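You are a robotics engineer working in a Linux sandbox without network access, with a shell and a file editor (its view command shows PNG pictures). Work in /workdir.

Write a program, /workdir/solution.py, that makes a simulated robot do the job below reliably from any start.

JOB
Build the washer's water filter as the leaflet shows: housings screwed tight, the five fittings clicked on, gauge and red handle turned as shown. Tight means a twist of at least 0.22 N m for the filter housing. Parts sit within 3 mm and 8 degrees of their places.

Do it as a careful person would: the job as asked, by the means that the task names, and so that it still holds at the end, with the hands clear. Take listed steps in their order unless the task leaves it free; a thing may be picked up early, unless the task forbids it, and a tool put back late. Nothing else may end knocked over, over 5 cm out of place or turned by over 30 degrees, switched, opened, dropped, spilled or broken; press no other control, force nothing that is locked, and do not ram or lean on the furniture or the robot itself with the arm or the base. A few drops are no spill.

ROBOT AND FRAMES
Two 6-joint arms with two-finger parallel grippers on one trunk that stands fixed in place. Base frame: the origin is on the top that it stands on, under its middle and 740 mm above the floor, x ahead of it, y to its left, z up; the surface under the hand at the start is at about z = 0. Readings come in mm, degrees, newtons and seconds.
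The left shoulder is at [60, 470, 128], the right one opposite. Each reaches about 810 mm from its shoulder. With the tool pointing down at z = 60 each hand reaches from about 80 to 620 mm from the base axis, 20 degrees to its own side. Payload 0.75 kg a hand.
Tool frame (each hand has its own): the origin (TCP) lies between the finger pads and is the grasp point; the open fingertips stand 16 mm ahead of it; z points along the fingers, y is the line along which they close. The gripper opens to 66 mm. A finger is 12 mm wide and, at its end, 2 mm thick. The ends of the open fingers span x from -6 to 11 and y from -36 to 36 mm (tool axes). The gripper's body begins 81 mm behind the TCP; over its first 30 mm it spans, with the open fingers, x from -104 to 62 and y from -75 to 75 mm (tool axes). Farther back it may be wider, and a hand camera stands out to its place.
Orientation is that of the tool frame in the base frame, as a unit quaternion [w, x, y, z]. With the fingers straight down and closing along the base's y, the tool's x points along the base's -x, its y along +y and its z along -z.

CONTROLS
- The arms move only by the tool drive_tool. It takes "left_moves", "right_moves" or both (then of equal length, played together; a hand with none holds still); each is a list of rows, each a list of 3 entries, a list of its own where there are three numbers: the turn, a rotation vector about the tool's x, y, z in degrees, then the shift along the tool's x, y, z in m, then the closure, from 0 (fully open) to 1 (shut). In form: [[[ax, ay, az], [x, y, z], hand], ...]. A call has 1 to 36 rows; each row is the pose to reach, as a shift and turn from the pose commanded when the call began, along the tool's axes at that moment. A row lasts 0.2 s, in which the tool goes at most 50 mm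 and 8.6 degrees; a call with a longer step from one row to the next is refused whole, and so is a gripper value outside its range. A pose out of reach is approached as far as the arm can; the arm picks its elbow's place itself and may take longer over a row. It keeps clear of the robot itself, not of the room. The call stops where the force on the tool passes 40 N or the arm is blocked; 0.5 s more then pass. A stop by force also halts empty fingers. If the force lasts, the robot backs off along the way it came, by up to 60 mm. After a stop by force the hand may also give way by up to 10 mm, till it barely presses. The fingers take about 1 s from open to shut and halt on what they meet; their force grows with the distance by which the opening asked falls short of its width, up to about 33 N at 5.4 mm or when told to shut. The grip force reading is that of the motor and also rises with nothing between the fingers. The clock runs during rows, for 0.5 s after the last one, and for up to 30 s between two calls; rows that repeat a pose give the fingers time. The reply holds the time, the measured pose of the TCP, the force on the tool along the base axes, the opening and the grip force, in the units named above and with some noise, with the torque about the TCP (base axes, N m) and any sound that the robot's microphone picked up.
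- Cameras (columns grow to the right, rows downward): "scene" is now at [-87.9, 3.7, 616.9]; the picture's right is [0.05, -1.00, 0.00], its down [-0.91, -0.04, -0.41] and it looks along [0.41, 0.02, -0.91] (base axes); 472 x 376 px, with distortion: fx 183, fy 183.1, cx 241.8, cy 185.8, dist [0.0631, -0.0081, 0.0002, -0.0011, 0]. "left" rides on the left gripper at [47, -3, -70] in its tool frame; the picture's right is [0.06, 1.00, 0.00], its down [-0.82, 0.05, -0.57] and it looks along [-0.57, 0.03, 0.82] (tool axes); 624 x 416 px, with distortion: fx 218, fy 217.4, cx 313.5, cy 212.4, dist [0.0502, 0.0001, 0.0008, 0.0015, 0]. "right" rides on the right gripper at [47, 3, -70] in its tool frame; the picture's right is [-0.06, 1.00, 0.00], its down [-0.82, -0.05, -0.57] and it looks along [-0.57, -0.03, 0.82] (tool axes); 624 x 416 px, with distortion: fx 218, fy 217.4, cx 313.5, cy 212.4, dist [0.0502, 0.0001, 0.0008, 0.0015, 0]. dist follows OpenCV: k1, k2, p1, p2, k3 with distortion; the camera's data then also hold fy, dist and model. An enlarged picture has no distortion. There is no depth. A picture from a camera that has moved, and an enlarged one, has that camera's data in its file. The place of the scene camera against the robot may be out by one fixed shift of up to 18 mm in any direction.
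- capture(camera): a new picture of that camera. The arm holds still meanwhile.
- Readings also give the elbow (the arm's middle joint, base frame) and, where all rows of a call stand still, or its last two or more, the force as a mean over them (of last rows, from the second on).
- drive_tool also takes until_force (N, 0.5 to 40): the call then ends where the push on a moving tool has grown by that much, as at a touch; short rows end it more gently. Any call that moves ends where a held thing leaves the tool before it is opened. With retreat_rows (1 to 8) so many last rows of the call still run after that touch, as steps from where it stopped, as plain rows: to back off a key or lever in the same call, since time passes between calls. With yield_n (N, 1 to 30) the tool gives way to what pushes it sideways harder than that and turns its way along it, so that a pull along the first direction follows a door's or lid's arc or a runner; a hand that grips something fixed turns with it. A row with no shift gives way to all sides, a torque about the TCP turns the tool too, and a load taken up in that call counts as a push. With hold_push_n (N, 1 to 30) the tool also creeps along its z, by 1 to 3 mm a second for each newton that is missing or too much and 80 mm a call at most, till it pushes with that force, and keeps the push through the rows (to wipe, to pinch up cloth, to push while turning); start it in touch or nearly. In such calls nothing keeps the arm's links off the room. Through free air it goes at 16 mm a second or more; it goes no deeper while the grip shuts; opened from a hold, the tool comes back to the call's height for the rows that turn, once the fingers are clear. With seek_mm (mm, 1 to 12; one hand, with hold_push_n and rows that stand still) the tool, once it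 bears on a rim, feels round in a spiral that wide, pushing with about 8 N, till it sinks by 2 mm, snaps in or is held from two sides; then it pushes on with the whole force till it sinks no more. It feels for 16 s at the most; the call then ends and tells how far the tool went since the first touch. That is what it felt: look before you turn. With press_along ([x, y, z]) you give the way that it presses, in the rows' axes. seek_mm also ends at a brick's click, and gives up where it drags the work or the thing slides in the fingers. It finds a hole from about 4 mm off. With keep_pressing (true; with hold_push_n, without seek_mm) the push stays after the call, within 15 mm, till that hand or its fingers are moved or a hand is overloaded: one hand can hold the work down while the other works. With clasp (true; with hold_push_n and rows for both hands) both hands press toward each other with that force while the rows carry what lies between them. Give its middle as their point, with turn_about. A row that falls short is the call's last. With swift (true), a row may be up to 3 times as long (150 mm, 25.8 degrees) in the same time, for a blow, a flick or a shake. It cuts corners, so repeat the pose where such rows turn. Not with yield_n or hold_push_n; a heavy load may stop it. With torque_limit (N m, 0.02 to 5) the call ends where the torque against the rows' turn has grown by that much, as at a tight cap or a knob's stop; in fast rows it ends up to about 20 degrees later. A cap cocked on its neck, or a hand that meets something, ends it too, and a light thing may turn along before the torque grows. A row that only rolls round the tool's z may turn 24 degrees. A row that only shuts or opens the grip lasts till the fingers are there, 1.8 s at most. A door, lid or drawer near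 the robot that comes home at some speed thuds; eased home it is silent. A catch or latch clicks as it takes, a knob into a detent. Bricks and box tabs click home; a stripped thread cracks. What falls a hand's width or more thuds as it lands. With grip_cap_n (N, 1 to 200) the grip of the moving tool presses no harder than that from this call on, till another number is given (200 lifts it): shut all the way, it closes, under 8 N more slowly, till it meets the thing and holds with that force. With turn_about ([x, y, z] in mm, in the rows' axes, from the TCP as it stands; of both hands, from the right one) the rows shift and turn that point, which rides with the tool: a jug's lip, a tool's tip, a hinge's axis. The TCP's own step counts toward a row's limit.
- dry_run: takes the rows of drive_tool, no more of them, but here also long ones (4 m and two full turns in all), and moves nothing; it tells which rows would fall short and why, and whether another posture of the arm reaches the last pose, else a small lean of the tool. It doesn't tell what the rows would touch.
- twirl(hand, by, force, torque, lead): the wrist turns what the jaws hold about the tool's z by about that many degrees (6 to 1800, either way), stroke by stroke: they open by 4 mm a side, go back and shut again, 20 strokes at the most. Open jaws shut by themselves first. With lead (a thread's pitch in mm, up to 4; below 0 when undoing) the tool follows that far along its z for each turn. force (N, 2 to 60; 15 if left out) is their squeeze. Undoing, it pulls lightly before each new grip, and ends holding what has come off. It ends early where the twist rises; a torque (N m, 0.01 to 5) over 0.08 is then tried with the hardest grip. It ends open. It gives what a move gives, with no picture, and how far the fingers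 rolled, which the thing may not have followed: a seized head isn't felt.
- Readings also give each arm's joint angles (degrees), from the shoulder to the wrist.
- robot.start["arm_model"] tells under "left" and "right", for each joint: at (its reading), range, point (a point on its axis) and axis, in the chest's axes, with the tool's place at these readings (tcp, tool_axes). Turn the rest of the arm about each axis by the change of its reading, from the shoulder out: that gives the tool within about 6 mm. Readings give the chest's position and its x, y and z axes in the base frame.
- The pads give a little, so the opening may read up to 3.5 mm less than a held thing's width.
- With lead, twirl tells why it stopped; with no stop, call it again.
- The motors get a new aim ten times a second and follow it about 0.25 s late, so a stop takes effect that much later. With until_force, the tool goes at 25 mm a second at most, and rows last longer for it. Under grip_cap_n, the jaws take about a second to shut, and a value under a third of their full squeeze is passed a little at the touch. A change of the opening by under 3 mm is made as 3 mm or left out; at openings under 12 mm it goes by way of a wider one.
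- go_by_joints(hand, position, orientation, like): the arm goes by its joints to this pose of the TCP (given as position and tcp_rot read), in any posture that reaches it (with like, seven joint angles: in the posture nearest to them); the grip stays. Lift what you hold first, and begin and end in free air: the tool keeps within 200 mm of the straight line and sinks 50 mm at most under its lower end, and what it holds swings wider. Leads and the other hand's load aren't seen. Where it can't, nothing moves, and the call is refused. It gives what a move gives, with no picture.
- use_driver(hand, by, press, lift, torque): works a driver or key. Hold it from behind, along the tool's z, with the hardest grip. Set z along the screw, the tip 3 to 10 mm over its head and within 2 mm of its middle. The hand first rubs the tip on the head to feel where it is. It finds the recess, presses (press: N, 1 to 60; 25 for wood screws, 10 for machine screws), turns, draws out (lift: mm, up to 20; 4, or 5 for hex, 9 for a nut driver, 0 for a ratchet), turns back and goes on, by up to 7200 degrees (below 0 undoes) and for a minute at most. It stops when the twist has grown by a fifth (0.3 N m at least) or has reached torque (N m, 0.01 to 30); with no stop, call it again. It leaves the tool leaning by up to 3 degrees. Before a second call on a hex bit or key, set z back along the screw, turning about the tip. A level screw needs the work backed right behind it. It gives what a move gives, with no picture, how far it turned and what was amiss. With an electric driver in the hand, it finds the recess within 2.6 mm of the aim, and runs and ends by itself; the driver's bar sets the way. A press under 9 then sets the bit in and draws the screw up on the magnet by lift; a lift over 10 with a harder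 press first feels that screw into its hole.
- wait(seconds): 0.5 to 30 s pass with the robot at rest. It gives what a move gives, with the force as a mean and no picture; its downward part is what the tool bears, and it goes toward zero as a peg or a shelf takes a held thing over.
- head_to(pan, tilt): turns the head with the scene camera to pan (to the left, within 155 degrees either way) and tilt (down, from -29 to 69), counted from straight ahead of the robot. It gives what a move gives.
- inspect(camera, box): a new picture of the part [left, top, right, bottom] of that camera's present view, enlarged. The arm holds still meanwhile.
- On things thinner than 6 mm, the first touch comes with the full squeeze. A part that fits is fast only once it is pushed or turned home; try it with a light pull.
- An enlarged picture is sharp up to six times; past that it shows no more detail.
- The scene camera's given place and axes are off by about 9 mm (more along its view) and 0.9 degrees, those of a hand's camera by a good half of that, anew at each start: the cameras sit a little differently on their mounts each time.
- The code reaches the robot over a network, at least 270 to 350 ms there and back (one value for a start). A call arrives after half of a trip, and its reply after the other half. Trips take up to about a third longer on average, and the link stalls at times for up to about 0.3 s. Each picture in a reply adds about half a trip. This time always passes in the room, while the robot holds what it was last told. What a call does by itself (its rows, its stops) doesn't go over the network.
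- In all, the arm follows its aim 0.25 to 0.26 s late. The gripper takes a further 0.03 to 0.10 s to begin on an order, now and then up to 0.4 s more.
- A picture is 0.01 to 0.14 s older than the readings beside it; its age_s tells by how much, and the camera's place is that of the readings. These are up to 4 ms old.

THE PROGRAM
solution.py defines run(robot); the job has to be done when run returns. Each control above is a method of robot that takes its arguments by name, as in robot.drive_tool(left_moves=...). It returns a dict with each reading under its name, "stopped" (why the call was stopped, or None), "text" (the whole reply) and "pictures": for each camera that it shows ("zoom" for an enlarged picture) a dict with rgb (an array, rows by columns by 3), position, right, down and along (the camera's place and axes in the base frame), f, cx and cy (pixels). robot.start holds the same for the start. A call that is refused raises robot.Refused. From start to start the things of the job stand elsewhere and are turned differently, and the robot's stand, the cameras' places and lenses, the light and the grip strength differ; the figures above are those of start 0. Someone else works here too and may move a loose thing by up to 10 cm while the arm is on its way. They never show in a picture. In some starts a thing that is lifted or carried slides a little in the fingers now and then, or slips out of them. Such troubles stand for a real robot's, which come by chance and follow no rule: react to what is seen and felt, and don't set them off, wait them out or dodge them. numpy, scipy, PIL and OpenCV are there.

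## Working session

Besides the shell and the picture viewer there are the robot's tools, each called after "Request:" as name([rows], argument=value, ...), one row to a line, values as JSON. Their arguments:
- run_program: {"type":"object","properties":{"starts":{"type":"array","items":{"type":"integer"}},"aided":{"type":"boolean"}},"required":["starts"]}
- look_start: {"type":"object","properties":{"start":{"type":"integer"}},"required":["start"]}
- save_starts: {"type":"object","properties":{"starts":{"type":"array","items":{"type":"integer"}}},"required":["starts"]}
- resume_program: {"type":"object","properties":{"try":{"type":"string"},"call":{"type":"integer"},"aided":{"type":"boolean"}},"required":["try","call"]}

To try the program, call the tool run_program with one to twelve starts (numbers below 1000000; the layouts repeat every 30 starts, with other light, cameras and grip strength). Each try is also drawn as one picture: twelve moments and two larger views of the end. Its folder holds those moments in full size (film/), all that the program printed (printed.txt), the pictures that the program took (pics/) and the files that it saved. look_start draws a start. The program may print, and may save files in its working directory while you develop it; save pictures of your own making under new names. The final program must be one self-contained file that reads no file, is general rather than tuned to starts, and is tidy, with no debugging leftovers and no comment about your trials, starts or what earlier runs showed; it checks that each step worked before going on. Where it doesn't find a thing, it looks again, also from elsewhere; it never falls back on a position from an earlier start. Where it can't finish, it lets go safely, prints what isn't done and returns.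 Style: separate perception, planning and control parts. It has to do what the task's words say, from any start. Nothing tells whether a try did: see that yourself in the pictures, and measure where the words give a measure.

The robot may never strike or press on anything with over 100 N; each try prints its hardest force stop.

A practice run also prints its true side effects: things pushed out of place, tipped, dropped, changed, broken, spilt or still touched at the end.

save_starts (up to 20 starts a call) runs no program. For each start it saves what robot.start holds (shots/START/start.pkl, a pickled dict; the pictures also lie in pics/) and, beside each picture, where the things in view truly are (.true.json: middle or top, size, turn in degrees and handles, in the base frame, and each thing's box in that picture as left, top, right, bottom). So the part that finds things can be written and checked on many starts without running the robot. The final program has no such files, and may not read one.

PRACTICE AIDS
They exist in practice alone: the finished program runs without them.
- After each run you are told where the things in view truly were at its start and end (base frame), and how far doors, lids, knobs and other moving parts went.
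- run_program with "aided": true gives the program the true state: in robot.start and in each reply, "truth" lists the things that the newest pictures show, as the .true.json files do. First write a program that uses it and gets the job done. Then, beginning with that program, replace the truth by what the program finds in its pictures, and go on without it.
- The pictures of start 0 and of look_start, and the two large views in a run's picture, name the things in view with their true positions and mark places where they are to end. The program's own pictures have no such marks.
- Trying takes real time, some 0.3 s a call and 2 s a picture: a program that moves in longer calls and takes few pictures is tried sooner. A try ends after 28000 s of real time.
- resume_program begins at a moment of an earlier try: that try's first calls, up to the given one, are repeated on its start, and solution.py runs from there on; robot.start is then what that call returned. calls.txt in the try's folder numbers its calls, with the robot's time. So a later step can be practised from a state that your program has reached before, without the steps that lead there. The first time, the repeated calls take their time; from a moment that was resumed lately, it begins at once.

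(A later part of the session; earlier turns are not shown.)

Request:
run_program(starts=[1,2,3,4,5,6,7,8,9,10,11,12], aided=true)

```text
start 1: the program ran to its end; ended at 1927 s after 1539 calls; force stops 0; side effects: none; picture: runs/020_start1/film.png
truly, at the start (base frame, mm): filter manifold middle [217.0, -10.0, 34.0], turned -97.0 degrees; sealing collar middle [307.0, 243.0, 5.0], turned -8.0 degrees; sediment cartridge middle [388.0, -193.0, 46.0], turned 19.0 degrees; sealing collar middle [297.0, 393.0, 5.0], turned -102.0 degrees; carbon cartridge middle [365.0, -24.0, 46.0], turned 155.0 degrees; sealing collar middle [208.0, 395.0, 5.0], turned 114.0 degrees; resin cartridge middle [304.0, -385.0, 46.0], turned -159.0 degrees; filter housing middle [185.0, 245.0, 27.0], turned 178.0 degrees; filter housing middle [405.0, 173.0, 27.0], turned -80.0 degrees; filter housing middle [417.0, 368.0, 27.0], turned 165.0 degrees; inlet coupling middle [113.0, -287.0, 13.0], turned 178.0 degrees; outlet coupling middle [395.0, -436.0, 13.0], turned 33.0 degrees; valve handle middle [456.0, -190.0, 12.0], turned -28.0 degrees; bleed cap middle [98.0, -202.0, 10.0], turned -115.0 degrees; pressure gauge middle [422.0, -303.0, 17.0], turned 136.0 degrees; filter leaflet middle [636.0, 137.0, 133.0], turned -97.0 degrees
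truly, at the end (base frame, mm): filter manifold middle [217.0, -11.0, 34.0], turned -98.0 degrees; sealing collar middle [256.0, 72.0, 39.0], turned -26.0 degrees; sediment cartridge middle [255.0, 74.0, 81.0], turned 90.0 degrees; sealing collar middle [233.0, -101.0, 39.0], turned -70.0 degrees; carbon cartridge middle [245.0, -15.0, 80.0], turned 161.0 degrees; sealing collar middle [245.0, -15.0, 39.0], turned 86.0 degrees; resin cartridge middle [233.0, -103.0, 80.0], turned -107.0 degrees; filter housing middle [245.0, -15.0, 89.0], turned 93.0 degrees; filter housing middle [256.0, 73.0, 89.0], turned 32.0 degrees; filter housing middle [233.0, -102.0, 89.0], turned 64.0 degrees; inlet coupling middle [199.0, 131.0, 59.0], turned -94.0 degrees; outlet coupling middle [163.0, -143.0, 59.0], turned -171.0 degrees; valve handle middle [190.0, 59.0, 53.0], turned 82.0 degrees; bleed cap middle [181.0, -6.0, 48.0], turned -92.0 degrees; pressure gauge middle [173.0, -72.0, 55.0], turned -98.0 degrees
collar: a pose is out of reach
undone []

start 2: the program ran to its end; ended at 1866 s after 1256 calls; force stops 0; side effects: none; picture: runs/020_start2/film.png
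truly, at the start (base frame, mm): filter manifold middle [262.0, -61.0, 34.0], turned -83.0 degrees; sealing collar middle [344.0, 295.0, 5.0], turned 24.0 degrees; sediment cartridge middle [327.0, -316.0, 46.0], turned 91.0 degrees; sealing collar middle [156.0, 317.0, 5.0], turned 28.0 degrees; carbon cartridge middle [437.0, -181.0, 46.0], turned 114.0 degrees; sealing collar middle [472.0, -81.0, 5.0], turned -16.0 degrees; resin cartridge middle [327.0, -393.0, 46.0], turned 172.0 degrees; filter housing middle [416.0, 40.0, 27.0], turned 67.0 degrees; filter housing middle [435.0, 183.0, 27.0], turned 175.0 degrees; filter housing middle [112.0, 200.0, 27.0], turned 158.0 degrees; inlet coupling middle [483.0, -276.0, 13.0], turned 34.0 degrees; outlet coupling middle [239.0, -481.0, 13.0], turned -43.0 degrees; valve handle middle [124.0, -230.0, 12.0], turned 50.0 degrees; bleed cap middle [396.0, -347.0, 10.0], turned -74.0 degrees; pressure gauge middle [432.0, -425.0, 17.0], turned -81.0 degrees; filter leaflet middle [643.0, 28.0, 133.0], turned -83.0 degrees
truly, at the end (base frame, mm): filter manifold middle [263.0, -59.0, 34.0], turned -83.0 degrees; sealing collar middle [291.0, -56.0, 39.0], turned 26.0 degrees; sediment cartridge middle [279.0, 32.0, 80.0], turned -99.0 degrees; sealing collar middle [301.0, -143.0, 39.0], turned 31.0 degrees; carbon cartridge middle [290.0, -57.0, 80.0], turned 134.0 degrees; sealing collar middle [280.0, 32.0, 39.0], turned 19.0 degrees; resin cartridge middle [300.0, -144.0, 82.0], turned -154.0 degrees; filter housing middle [280.0, 31.0, 89.0], turned -98.0 degrees; filter housing middle [291.0, -56.0, 89.0], turned -34.0 degrees; filter housing middle [301.0, -143.0, 92.0], turned -166.0 degrees; inlet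 coupling middle [210.0, 73.0, 59.0], turned -158.0 degrees; outlet coupling middle [243.0, -201.0, 59.0], turned 129.0 degrees; valve handle middle [219.0, 2.0, 53.0], turned 97.0 degrees; bleed cap middle [227.0, -64.0, 48.0], turned 172.0 degrees; pressure gauge middle [235.0, -129.0, 55.0], turned -84.0 degrees
housing: the manifold is not where it was
housing: the manifold is not where it was
housing: the manifold is not where it was
housing: the manifold is not where it was
housing: the manifold is not where it was
housing: the manifold is not where it was
undone ['housing']

start 3: the program ran to its end; ended at 1997 s after 1571 calls; force stops 0; side effects: none; picture: runs/020_start3/film.png
truly, at the start (base frame, mm): filter manifold middle [229.0, 99.0, 34.0], turned -91.0 degrees; sealing collar middle [212.0, 513.0, 5.0], turned -55.0 degrees; sediment cartridge middle [94.0, -36.0, 46.0], turned -151.0 degrees; sealing collar middle [263.0, 321.0, 5.0], turned -63.0 degrees; carbon cartridge middle [365.0, -63.0, 46.0], turned 22.0 degrees; sealing collar middle [403.0, 155.0, 5.0], turned -138.0 degrees; resin cartridge middle [412.0, -306.0, 46.0], turned -33.0 degrees; filter housing middle [410.0, 308.0, 27.0], turned 101.0 degrees; filter housing middle [354.0, 431.0, 27.0], turned -146.0 degrees; filter housing middle [162.0, 337.0, 27.0], turned 7.0 degrees; inlet coupling middle [390.0, 57.0, 13.0], turned -38.0 degrees; outlet coupling middle [-5.0, -281.0, 13.0], turned 101.0 degrees; valve handle middle [302.0, -138.0, 12.0], turned 148.0 degrees; bleed cap middle [174.0, -152.0, 10.0], turned 160.0 degrees; pressure gauge middle [255.0, -315.0, 17.0], turned 161.0 degrees; filter leaflet middle [625.0, 23.0, 133.0],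 turned -77.0 degrees
truly, at the end (base frame, mm): filter manifold middle [229.0, 101.0, 34.0], turned -91.0 degrees; sealing collar middle [255.0, 12.0, 39.0], turned -159.0 degrees; sediment cartridge middle [259.0, 190.0, 80.0], turned -143.0 degrees; sealing collar middle [259.0, 189.0, 38.0], turned -79.0 degrees; carbon cartridge middle [257.0, 102.0, 80.0], turned 8.0 degrees; sealing collar middle [257.0, 100.0, 39.0], turned -153.0 degrees; resin cartridge middle [256.0, 12.0, 80.0], turned 10.0 degrees; filter housing middle [257.0, 101.0, 89.0], turned 37.0 degrees; filter housing middle [256.0, 13.0, 89.0], turned 83.0 degrees; filter housing middle [259.0, 189.0, 89.0], turned 8.0 degrees; inlet coupling middle [196.0, 240.0, 59.0], turned -108.0 degrees; outlet coupling middle [191.0, -36.0, 59.0], turned -31.0 degrees; valve handle middle [194.0, 168.0, 53.0], turned 88.0 degrees; bleed cap middle [193.0, 102.0, 48.0], turned 98.0 degrees; pressure gauge middle [192.0, 36.0, 55.0], turned -91.0 degrees
undone []

start 4: the program ran to its end; ended at 1978 s after 1695 calls; force stops 0; side effects: none; picture: runs/020_start4/film.png
truly, at the start (base frame, mm): filter manifold middle [147.0, -10.0, 34.0], turned -95.0 degrees; sealing collar middle [342.0, -67.0, 5.0], turned 150.0 degrees; sediment cartridge middle [514.0, -326.0, 46.0], turned -159.0 degrees; sealing collar middle [240.0, 234.0, 5.0], turned 41.0 degrees; carbon cartridge middle [383.0, -220.0, 46.0], turned 44.0 degrees; sealing collar middle [106.0, 219.0, 5.0], turned 156.0 degrees; resin cartridge middle [325.0, -324.0, 46.0], turned 34.0 degrees; filter housing middle [373.0, 44.0, 27.0], turned -129.0 degrees; filter housing middle [376.0, 221.0, 27.0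], turned 23.0 degrees; filter housing middle [221.0, 356.0, 27.0], turned 39.0 degrees; inlet coupling middle [286.0, -232.0, 13.0], turned 133.0 degrees; outlet coupling middle [343.0, -502.0, 13.0], turned -178.0 degrees; valve handle middle [513.0, -143.0, 12.0], turned 14.0 degrees; bleed cap middle [153.0, -227.0, 10.0], turned 176.0 degrees; pressure gauge middle [442.0, -314.0, 17.0], turned -17.0 degrees; filter leaflet middle [669.0, -155.0, 133.0], turned -95.0 degrees
truly, at the end (base frame, mm): filter manifold middle [147.0, -11.0, 34.0], turned -95.0 degrees; sealing collar middle [174.0, -13.0, 39.0], turned 174.0 degrees; sediment cartridge middle [182.0, 74.0, 80.0], turned -132.0 degrees; sealing collar middle [166.0, -102.0, 39.0], turned -27.0 degrees; carbon cartridge middle [175.0, -14.0, 80.0], turned 68.0 degrees; resin cartridge middle [167.0, -103.0, 82.0], turned 74.0 degrees; filter housing middle [182.0, 74.0, 89.0], turned 4.0 degrees; filter housing middle [174.0, -14.0, 89.0], turned 53.0 degrees; filter housing middle [167.0, -101.0, 89.0], turned 56.0 degrees; inlet coupling middle [122.0, 129.0, 59.0], turned -129.0 degrees; outlet coupling middle [99.0, -146.0, 59.0], turned -143.0 degrees; valve handle middle [116.0, 57.0, 53.0], turned 84.0 degrees; bleed cap middle [111.0, -8.0, 48.0], turned -172.0 degrees; pressure gauge middle [105.0, -74.0, 55.0], turned -95.0 degrees
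undone []

start 5: the program ran to its end; ended at 1890 s after 1375 calls; force stops 0; side effects: none; picture: runs/020_start5/film.png
truly, at the start (base frame, mm): filter manifold middle [272.0, 35.0, 34.0], turned -92.0 degrees; sealing collar middle [66.0, 137.0, 5.0], turned 168.0 degrees; sediment cartridge middle [253.0, -319.0, 46.0], turned 7.0 degrees; sealing collar middle [178.0, 308.0, 5.0], turned -24.0 degrees; carbon cartridge middle [346.0, -191.0, 46.0], turned -102.0 degrees; sealing collar middle [467.0, -62.0, 5.0], turned 14.0 degrees; resin cartridge middle [388.0, -100.0, 46.0], turned -43.0 degrees; filter housing middle [298.0, 365.0, 27.0], turned 39.0 degrees; filter housing middle [540.0, 254.0, 27.0], turned 7.0 degrees; filter housing middle [439.0, 175.0, 27.0], turned 98.0 degrees; inlet coupling middle [385.0, 53.0, 13.0], turned 46.0 degrees; outlet coupling middle [143.0, -135.0, 13.0], turned 176.0 degrees; valve handle middle [404.0, -18.0, 12.0], turned -90.0 degrees; bleed cap middle [57.0, -189.0, 10.0], turned 72.0 degrees; pressure gauge middle [523.0, -166.0, 17.0], turned -80.0 degrees; filter leaflet middle [673.0, -48.0, 133.0], turned -89.0 degrees
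truly, at the end (base frame, mm): filter manifold middle [271.0, 36.0, 34.0], turned -91.0 degrees; sealing collar middle [297.0, -52.0, 39.0], turned -123.0 degrees; sediment cartridge middle [300.0, 124.0, 80.0], turned 49.0 degrees; sealing collar middle [301.0, 124.0, 39.0], turned -22.0 degrees; carbon cartridge middle [298.0, 36.0, 80.0], turned -58.0 degrees; sealing collar middle [298.0, 36.0, 39.0], turned 26.0 degrees; resin cartridge middle [297.0, -53.0, 80.0], turned -16.0 degrees; filter housing middle [299.0, 35.0, 89.0], turned 29.0 degrees; filter housing middle [297.0, -53.0, 89.0], turned 86.0 degrees; filter housing middle [301.0, 123.0, 89.0], turned 38.0 degrees; inlet coupling middle [238.0, 175.0, 59.0], turned 15.0 degrees; outlet coupling middle [232.0, -101.0, 59.0], turned 142.0 degrees; valve handle middle [237.0, 103.0, 53.0], turned 90.0 degrees; bleed cap middle [235.0, 37.0, 48.0], turned 56.0 degrees; pressure gauge middle [233.0, -29.0, 55.0], turned -91.0 degrees
undone []

start 6: the program ran to its end; ended at 2120 s after 1851 calls; force stops 1, the hardest at 40 N; side effects: none; picture: runs/020_start6/film.png
truly, at the start (base frame, mm): filter manifold middle [206.0, -45.0, 34.0], turned -84.0 degrees; sealing collar middle [6.0, 294.0, 5.0], turned 26.0 degrees; sediment cartridge middle [-48.0, -95.0, 46.0], turned -1.0 degrees; sealing collar middle [260.0, 273.0, 5.0], turned 97.0 degrees; carbon cartridge middle [396.0, -77.0, 46.0], turned -88.0 degrees; sealing collar middle [232.0, 361.0, 5.0], turned 44.0 degrees; resin cartridge middle [249.0, -263.0, 46.0], turned 179.0 degrees; filter housing middle [365.0, 49.0, 27.0], turned -55.0 degrees; filter housing middle [149.0, 194.0, 27.0], turned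 -11.0 degrees; filter housing middle [433.0, 321.0, 27.0], turned 28.0 degrees; inlet coupling middle [176.0, -266.0, 13.0], turned -1.0 degrees; outlet coupling middle [307.0, -287.0, 13.0], turned -16.0 degrees; valve handle middle [-6.0, -290.0, 12.0], turned 72.0 degrees; bleed cap middle [120.0, -251.0, 10.0], turned -101.0 degrees; pressure gauge middle [410.0, -323.0, 17.0], turned -150.0 degrees; filter leaflet middle [575.0, -15.0, 133.0], turned -102.0 degrees
truly, at the end (base frame, mm): filter manifold middle [206.0, -45.0, 34.0], turned -84.0 degrees; sealing collar middle [235.0, -42.0, 39.0], turned 56.0 degrees; sediment cartridge middle [225.0, 45.0, 80.0], turned -159.0 degrees; sealing collar middle [225.0, 45.0, 39.0], turned 76.0 degrees; carbon cartridge middle [234.0, -43.0, 81.0], turned -69.0 degrees; sealing collar middle [244.0, -130.0, 39.0], turned 55.0 degrees; resin cartridge middle [243.0, -130.0, 81.0], turned -161.0 degrees; filter housing middle [234.0, -42.0, 89.0], turned 41.0 degrees; filter housing middle [225.0, 45.0, 89.0], turned 4.0 degrees; filter housing middle [244.0, -130.0, 95.0], turned 148.0 degrees; inlet coupling middle [156.0, 88.0, 59.0], turned -147.0 degrees; outlet coupling middle [186.0, -186.0, 59.0], turned -172.0 degrees; valve handle middle [164.0, 17.0, 53.0], turned 95.0 degrees; bleed cap middle [171.0, -49.0, 48.0], turned -64.0 degrees; pressure gauge middle [178.0, -115.0, 55.0], turned -84.0 degrees
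collar: the collar has slipped out of the fingers
collar: stopped in row 1 (left hand): the force on the tool passed its limit at 40 N (the readings are from after the stop); the commanded pose is now the measured one
housing: the housing is not where it was
housing: the manifold is not where it was
housing: the manifold is not where it was
housing: the manifold is not where it was
housing: the manifold is not where it was
housing: the manifold is not where it was
housing: the manifold is not where it was
undone ['housing']

start 7: the program ran to its end; ended at 2067 s after 1379 calls; force stops 0; side effects: none; picture: runs/020_start7/film.png
truly, at the start (base frame, mm): filter manifold middle [275.0, -26.0, 34.0], turned -90.0 degrees; sealing collar middle [11.0, 102.0, 5.0], turned 116.0 degrees; sediment cartridge middle [257.0, -258.0, 46.0], turned -88.0 degrees; sealing collar middle [34.0, 268.0, 5.0], turned -34.0 degrees; carbon cartridge middle [27.0, -267.0, 46.0], turned -10.0 degrees; sealing collar middle [232.0, 236.0, 5.0], turned 131.0 degrees; resin cartridge middle [393.0, -192.0, 46.0], turned -56.0 degrees; filter housing middle [423.0, -85.0, 27.0], turned -21.0 degrees; filter housing middle [381.0, 319.0, 27.0], turned 46.0 degrees; filter housing middle [212.0, 368.0, 27.0], turned -81.0 degrees; inlet coupling middle [475.0, -434.0, 13.0], turned 80.0 degrees; outlet coupling middle [195.0, -289.0, 13.0], turned -37.0 degrees; valve handle middle [362.0, -276.0, 12.0], turned -105.0 degrees; bleed cap middle [385.0, -424.0, 10.0], turned 112.0 degrees; pressure gauge middle [106.0, -97.0, 17.0], turned 93.0 degrees; filter leaflet middle [625.0, 49.0, 133.0], turned -94.0 degrees
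truly, at the end (base frame, mm): filter manifold middle [275.0, -25.0, 34.0], turned -90.0 degrees; sealing collar middle [302.0, -25.0, 39.0], turned -92.0 degrees; sediment cartridge middle [301.0, 65.0, 81.0], turned -42.0 degrees; sealing collar middle [304.0, -113.0, 39.0], turned 3.0 degrees; carbon cartridge middle [303.0, -26.0, 81.0], turned -57.0 degrees; sealing collar middle [302.0, 62.0, 39.0], turned 132.0 degrees; resin cartridge middle [303.0, -114.0, 82.0], turned -43.0 degrees; filter housing middle [302.0, 63.0, 89.0], turned -70.0 degrees; filter housing middle [304.0, -113.0, 97.0], turned 107.0 degrees; filter housing middle [303.0, -25.0, 89.0], turned -87.0 degrees; inlet coupling middle [238.0, 113.0, 60.0], turned -47.0 degrees; outlet coupling middle [240.0, -163.0, 60.0], turned 147.0 degrees; valve handle middle [238.0, 41.0, 53.0], turned 90.0 degrees; bleed cap middle [239.0, -25.0, 48.0], turned 174.0 degrees; pressure gauge middle [239.0, -91.0, 55.0], turned -90.0 degrees
housing: the manifold is not where it was
housing: the manifold is not where it was
housing: the manifold is not where it was
housing: the manifold is not where it was
housing: the manifold is not where it was
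housing: the manifold is not where it was
undone ['housing']

start 8: the program ran to its end; ended at 1629 s after 1142 calls; force stops 0; side effects: none; picture: runs/020_start8/film.png
truly, at the start (base frame, mm): filter manifold middle [277.0, -76.0, 34.0], turned -90.0 degrees; sealing collar middle [426.0, 79.0, 5.0], turned -24.0 degrees; sediment cartridge middle [539.0, -365.0, 46.0], turned -109.0 degrees; sealing collar middle [188.0, 165.0, 5.0], turned -62.0 degrees; carbon cartridge middle [468.0, -294.0, 46.0], turned 94.0 degrees; sealing collar middle [466.0, 355.0, 5.0], turned -55.0 degrees; resin cartridge middle [395.0, -106.0, 46.0], turned 31.0 degrees; filter housing middle [409.0, 207.0, 27.0], turned 22.0 degrees; filter housing middle [279.0, 365.0, 27.0], turned 83.0 degrees; filter housing middle [290.0, 207.0, 27.0], turned 62.0 degrees; inlet coupling middle [396.0, -178.0, 13.0], turned 165.0 degrees; outlet coupling middle [137.0, -283.0, 13.0], turned 176.0 degrees; valve handle middle [386.0, -8.0, 12.0], turned -129.0 degrees; bleed cap middle [127.0, -325.0, 10.0], turned 78.0 degrees; pressure gauge middle [391.0, -333.0, 17.0], turned -39.0 degrees; filter leaflet middle [673.0, -33.0, 133.0], turned -100.0 degrees
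truly, at the end (base frame, mm): filter manifold middle [280.0, -85.0, 34.0], turned -88.0 degrees; sealing collar middle [304.0, 4.0, 39.0], turned -44.0 degrees; sediment cartridge middle [306.0, 3.0, 80.0], turned -61.0 degrees; sealing collar middle [310.0, -82.0, 52.0], turned -174.0 degrees; carbon cartridge middle [468.0, -294.0, 46.0], turned 94.0 degrees; sealing collar middle [312.0, -172.0, 39.0], turned -151.0 degrees; resin cartridge middle [311.0, -173.0, 80.0], turned 32.0 degrees; filter housing middle [312.0, -172.0, 89.0], turned 83.0 degrees; filter housing middle [279.0, 365.0, 27.0], turned 83.0 degrees; filter housing middle [305.0, 3.0, 89.0], turned -120.0 degrees; inlet coupling middle [239.0, 51.0, 59.0], turned 93.0 degrees; outlet coupling middle [250.0, -225.0, 59.0], turned 137.0 degrees; valve handle middle [242.0, -21.0, 53.0], turned 90.0 degrees; bleed cap middle [245.0, -87.0, 48.0], turned 66.0 degrees; pressure gauge middle [247.0, -153.0, 55.0], turned -88.0 degrees
collar: a pose is out of reach
collar: the collar is not on its seat
collar: a pose is out of reach
collar: the collar is not on its seat
collar: the collar is not on its seat
collar: the collar is not on its seat
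undone ['collar', 'carbon cartridge', 'housing']

start 9: the program ran to its end; ended at 3082 s after 1958 calls; force stops 0; side effects: none; picture: runs/020_start9/film.png
truly, at the start (base frame, mm): filter manifold middle [301.0, -68.0, 34.0], turned -88.0 degrees; sealing collar middle [440.0, 55.0, 5.0], turned -38.0 degrees; sediment cartridge middle [204.0, -439.0, 46.0], turned -96.0 degrees; sealing collar middle [298.0, 389.0, 5.0], turned -124.0 degrees; carbon cartridge middle [383.0, -309.0, 46.0], turned -175.0 degrees; sealing collar middle [298.0, 158.0, 5.0], turned -73.0 degrees; resin cartridge middle [344.0, -513.0, 46.0], turned 139.0 degrees; filter housing middle [353.0, 263.0, 27.0], turned -10.0 degrees; filter housing middle [482.0, 337.0, 27.0], turned 75.0 degrees; filter housing middle [157.0, 265.0, 27.0], turned -79.0 degrees; inlet coupling middle [492.0, -247.0, 13.0], turned -147.0 degrees; outlet coupling middle [175.0, -227.0, 13.0], turned 14.0 degrees; valve handle middle [267.0, -294.0, 12.0], turned 89.0 degrees; bleed cap middle [419.0, -158.0, 10.0], turned 15.0 degrees; pressure gauge middle [263.0, -364.0, 17.0], turned 81.0 degrees; filter leaflet middle [658.0, -157.0, 133.0], turned -90.0 degrees
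truly, at the end (base frame, mm): filter manifold middle [298.0, -68.0, 34.0], turned -87.0 degrees; sealing collar middle [322.0, 21.0, 39.0], turned -35.0 degrees; sediment cartridge middle [204.0, -439.0, 46.0], turned -96.0 degrees; sealing collar middle [326.0, -67.0, 39.0], turned -78.0 degrees; carbon cartridge middle [326.0, -69.0, 81.0], turned -141.0 degrees; sealing collar middle [322.0, 21.0, 48.0], turned -49.0 degrees; resin cartridge middle [344.0, -513.0, 46.0], turned 139.0 degrees; filter housing middle [353.0, 263.0, 27.0], turned -10.0 degrees; filter housing middle [482.0, 337.0, 27.0], turned 75.0 degrees; filter housing middle [326.0, -67.0, 89.0], turned 68.0 degrees; inlet coupling middle [256.0, 68.0, 59.0], turned 3.0 degrees; outlet coupling middle [269.0, -208.0, 59.0], turned 140.0 degrees; valve handle middle [259.0, -4.0, 53.0], turned 90.0 degrees; bleed cap middle [262.0, -70.0, 48.0], turned 63.0 degrees; pressure gauge middle [266.0, -136.0, 55.0], turned -88.0 degrees
pressure gauge: the pressure gauge is not where it was
collar: stopped in row 5 (left hand): the held thing left the tool; the commanded pose is now the measured one
collar: the collar does not go home
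collar: the collar does not go home
collar: a pose is out of reach
collar: the collar is not to be found
collar: the collar is not to be found
collar: the collar is not to be found
collar: the collar does not go home
collar: the collar does not go home
collar: the collar does not go home
collar: the collar is not to be found
collar: the collar is not to be found
collar: the collar is not to be found
undone ['collar', 'collar', 'sediment cartridge', 'resin cartridge', 'housing', 'housing']

start 10: the program ran to its end; ended at 1928 s after 1885 calls; force stops 0; side effects: none; picture: runs/020_start10/film.png
truly, at the start (base frame, mm): filter manifold middle [154.0, 10.0, 34.0], turned 82.0 degrees; sealing collar middle [190.0, 376.0, 5.0], turned -103.0 degrees; sediment cartridge middle [41.0, -243.0, 46.0], turned -9.0 degrees; sealing collar middle [325.0, 378.0, 5.0], turned 17.0 degrees; carbon cartridge middle [374.0, -346.0, 46.0], turned 75.0 degrees; sealing collar middle [90.0, 271.0, 5.0], turned 157.0 degrees; resin cartridge middle [291.0, -113.0, 46.0], turned 125.0 degrees; filter housing middle [385.0, -99.0, 27.0], turned -26.0 degrees; filter housing middle [351.0, 86.0, 27.0], turned -80.0 degrees; filter housing middle [261.0, 240.0, 27.0], turned 6.0 degrees; inlet coupling middle [205.0, -326.0, 13.0], turned 125.0 degrees; outlet coupling middle [363.0, -268.0, 13.0], turned -48.0 degrees; valve handle middle [105.0, -303.0, 12.0], turned -81.0 degrees; bleed cap middle [261.0, -418.0, 10.0], turned -30.0 degrees; pressure gauge middle [31.0, -308.0, 17.0], turned -33.0 degrees; filter leaflet middle [570.0, -101.0, 133.0], turned -86.0 degrees
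truly, at the end (base frame, mm): filter manifold middle [153.0, 10.0, 34.0], turned 82.0 degrees; sealing collar middle [125.0, 15.0, 39.0], turned -160.0 degrees; sediment cartridge middle [111.0, -74.0, 81.0], turned -20.0 degrees; sealing collar middle [138.0, 101.0, 39.0], turned -39.0 degrees; carbon cartridge middle [124.0, 13.0, 80.0], turned 140.0 degrees; sealing collar middle [112.0, -73.0, 39.0], turned 150.0 degrees; resin cartridge middle [138.0, 102.0, 80.0], turned 114.0 degrees; filter housing middle [138.0, 101.0, 89.0], turned -30.0 degrees; filter housing middle [112.0, -73.0, 89.0], turned 78.0 degrees; filter housing middle [125.0, 14.0, 89.0], turned 5.0 degrees; inlet coupling middle [168.0, -132.0, 59.0], turned 37.0 degrees; outlet coupling middle [209.0, 141.0, 59.0], turned 36.0 degrees; valve handle middle [179.0, -61.0, 53.0], turned -99.0 degrees; bleed cap middle [188.0, 5.0, 48.0], turned 52.0 degrees; pressure gauge middle [198.0, 70.0, 55.0], turned 81.0 degrees
undone []

start 11: the program ran to its end; ended at 1900 s after 1444 calls; force stops 0; side effects: none; picture: runs/020_start11/film.png
truly, at the start (base frame, mm): filter manifold middle [260.0, 1.0, 34.0], turned -94.0 degrees; sealing collar middle [351.0, 433.0, 5.0], turned -34.0 degrees; sediment cartridge middle [117.0, -294.0, 46.0], turned 24.0 degrees; sealing collar middle [277.0, 256.0, 5.0], turned -6.0 degrees; carbon cartridge middle [212.0, -463.0, 46.0], turned 13.0 degrees; sealing collar middle [402.0, 217.0, 5.0], turned -103.0 degrees; resin cartridge middle [444.0, -242.0, 46.0], turned 120.0 degrees; filter housing middle [101.0, 211.0, 27.0], turned 88.0 degrees; filter housing middle [439.0, 322.0, 27.0], turned -15.0 degrees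; filter housing middle [452.0, -9.0, 27.0], turned -44.0 degrees; inlet coupling middle [118.0, -102.0, 13.0], turned -116.0 degrees; outlet coupling middle [130.0, -205.0, 13.0], turned 35.0 degrees; valve handle middle [400.0, -104.0, 12.0], turned -54.0 degrees; bleed cap middle [404.0, -334.0, 10.0], turned -166.0 degrees; pressure gauge middle [323.0, -340.0, 17.0], turned -82.0 degrees; filter leaflet middle [624.0, 98.0, 133.0], turned -90.0 degrees
truly, at the end (base frame, mm): filter manifold middle [261.0, -1.0, 34.0], turned -94.0 degrees; sealing collar middle [283.0, -91.0, 39.0], turned -42.0 degrees; sediment cartridge middle [296.0, 85.0, 80.0], turned 37.0 degrees; sealing collar middle [296.0, 85.0, 39.0], turned -8.0 degrees; carbon cartridge middle [289.0, -4.0, 80.0], turned 113.0 degrees; sealing collar middle [289.0, -2.0, 38.0], turned -143.0 degrees; resin cartridge middle [282.0, -92.0, 80.0], turned 143.0 degrees; filter housing middle [289.0, -3.0, 89.0], turned -34.0 degrees; filter housing middle [282.0, -91.0, 89.0], turned 80.0 degrees; filter housing middle [296.0, 85.0, 89.0], turned 22.0 degrees; inlet coupling middle [236.0, 140.0, 59.0], turned 44.0 degrees; outlet coupling middle [215.0, -136.0, 59.0], turned 173.0 degrees; valve handle middle [230.0, 68.0, 53.0], turned 88.0 degrees; bleed cap middle [225.0, 2.0, 48.0], turned -125.0 degrees; pressure gauge middle [220.0, -64.0, 55.0], turned -94.0 degrees
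undone []

start 12: the program ran to its end; ended at 1949 s after 1591 calls; force stops 0; side effects: none; picture: runs/020_start12/film.png
truly, at the start (base frame, mm): filter manifold middle [275.0, -72.0, 34.0], turned -97.0 degrees; sealing collar middle [426.0, 105.0, 5.0], turned 73.0 degrees; sediment cartridge middle [28.0, -115.0, 46.0], turned -170.0 degrees; sealing collar middle [408.0, 321.0, 5.0], turned 176.0 degrees; carbon cartridge middle [497.0, -110.0, 46.0], turned 174.0 degrees; sealing collar middle [424.0, 207.0, 5.0], turned -95.0 degrees; resin cartridge middle [465.0, -269.0, 46.0], turned 161.0 degrees; filter housing middle [288.0, 247.0, 27.0], turned 41.0 degrees; filter housing middle [481.0, -12.0, 27.0], turned -145.0 degrees; filter housing middle [119.0, 141.0, 27.0], turned -46.0 degrees; inlet coupling middle [233.0, -399.0, 13.0], turned -20.0 degrees; outlet coupling middle [398.0, -71.0, 13.0], turned 84.0 degrees; valve handle middle [411.0, -201.0, 12.0], turned -80.0 degrees; bleed cap middle [350.0, -511.0, 10.0], turned -1.0 degrees; pressure gauge middle [125.0, -318.0, 17.0], turned 85.0 degrees; filter leaflet middle [676.0, 2.0, 133.0], turned -95.0 degrees
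truly, at the end (base frame, mm): filter manifold middle [275.0, -72.0, 34.0], turned -97.0 degrees; sealing collar middle [314.0, 12.0, 39.0], turned 62.0 degrees; sediment cartridge middle [313.0, 11.0, 81.0], turned -163.0 degrees; sealing collar middle [293.0, -163.0, 39.0], turned 174.0 degrees; carbon cartridge middle [303.0, -77.0, 80.0], turned -179.0 degrees; sealing collar middle [303.0, -75.0, 39.0], turned -45.0 degrees; resin cartridge middle [292.0, -164.0, 81.0], turned -175.0 degrees; filter housing middle [293.0, -163.0, 89.0], turned 112.0 degrees; filter housing middle [314.0, 12.0, 89.0], turned -114.0 degrees; filter housing middle [303.0, -76.0, 89.0], turned 57.0 degrees; inlet coupling middle [256.0, 69.0, 60.0], turned -51.0 degrees; outlet coupling middle [224.0, -205.0, 59.0], turned 132.0 degrees; valve handle middle [247.0, -3.0, 53.0], turned 83.0 degrees; bleed cap middle [240.0, -68.0, 48.0], turned 83.0 degrees; pressure gauge middle [232.0, -134.0, 55.0], turned -97.0 degrees
collar: a pose is out of reach
housing: stopped in row 5 (right hand): the held thing left the tool; the commanded pose is now the measured one
housing: the manifold is not where it was
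undone []
```

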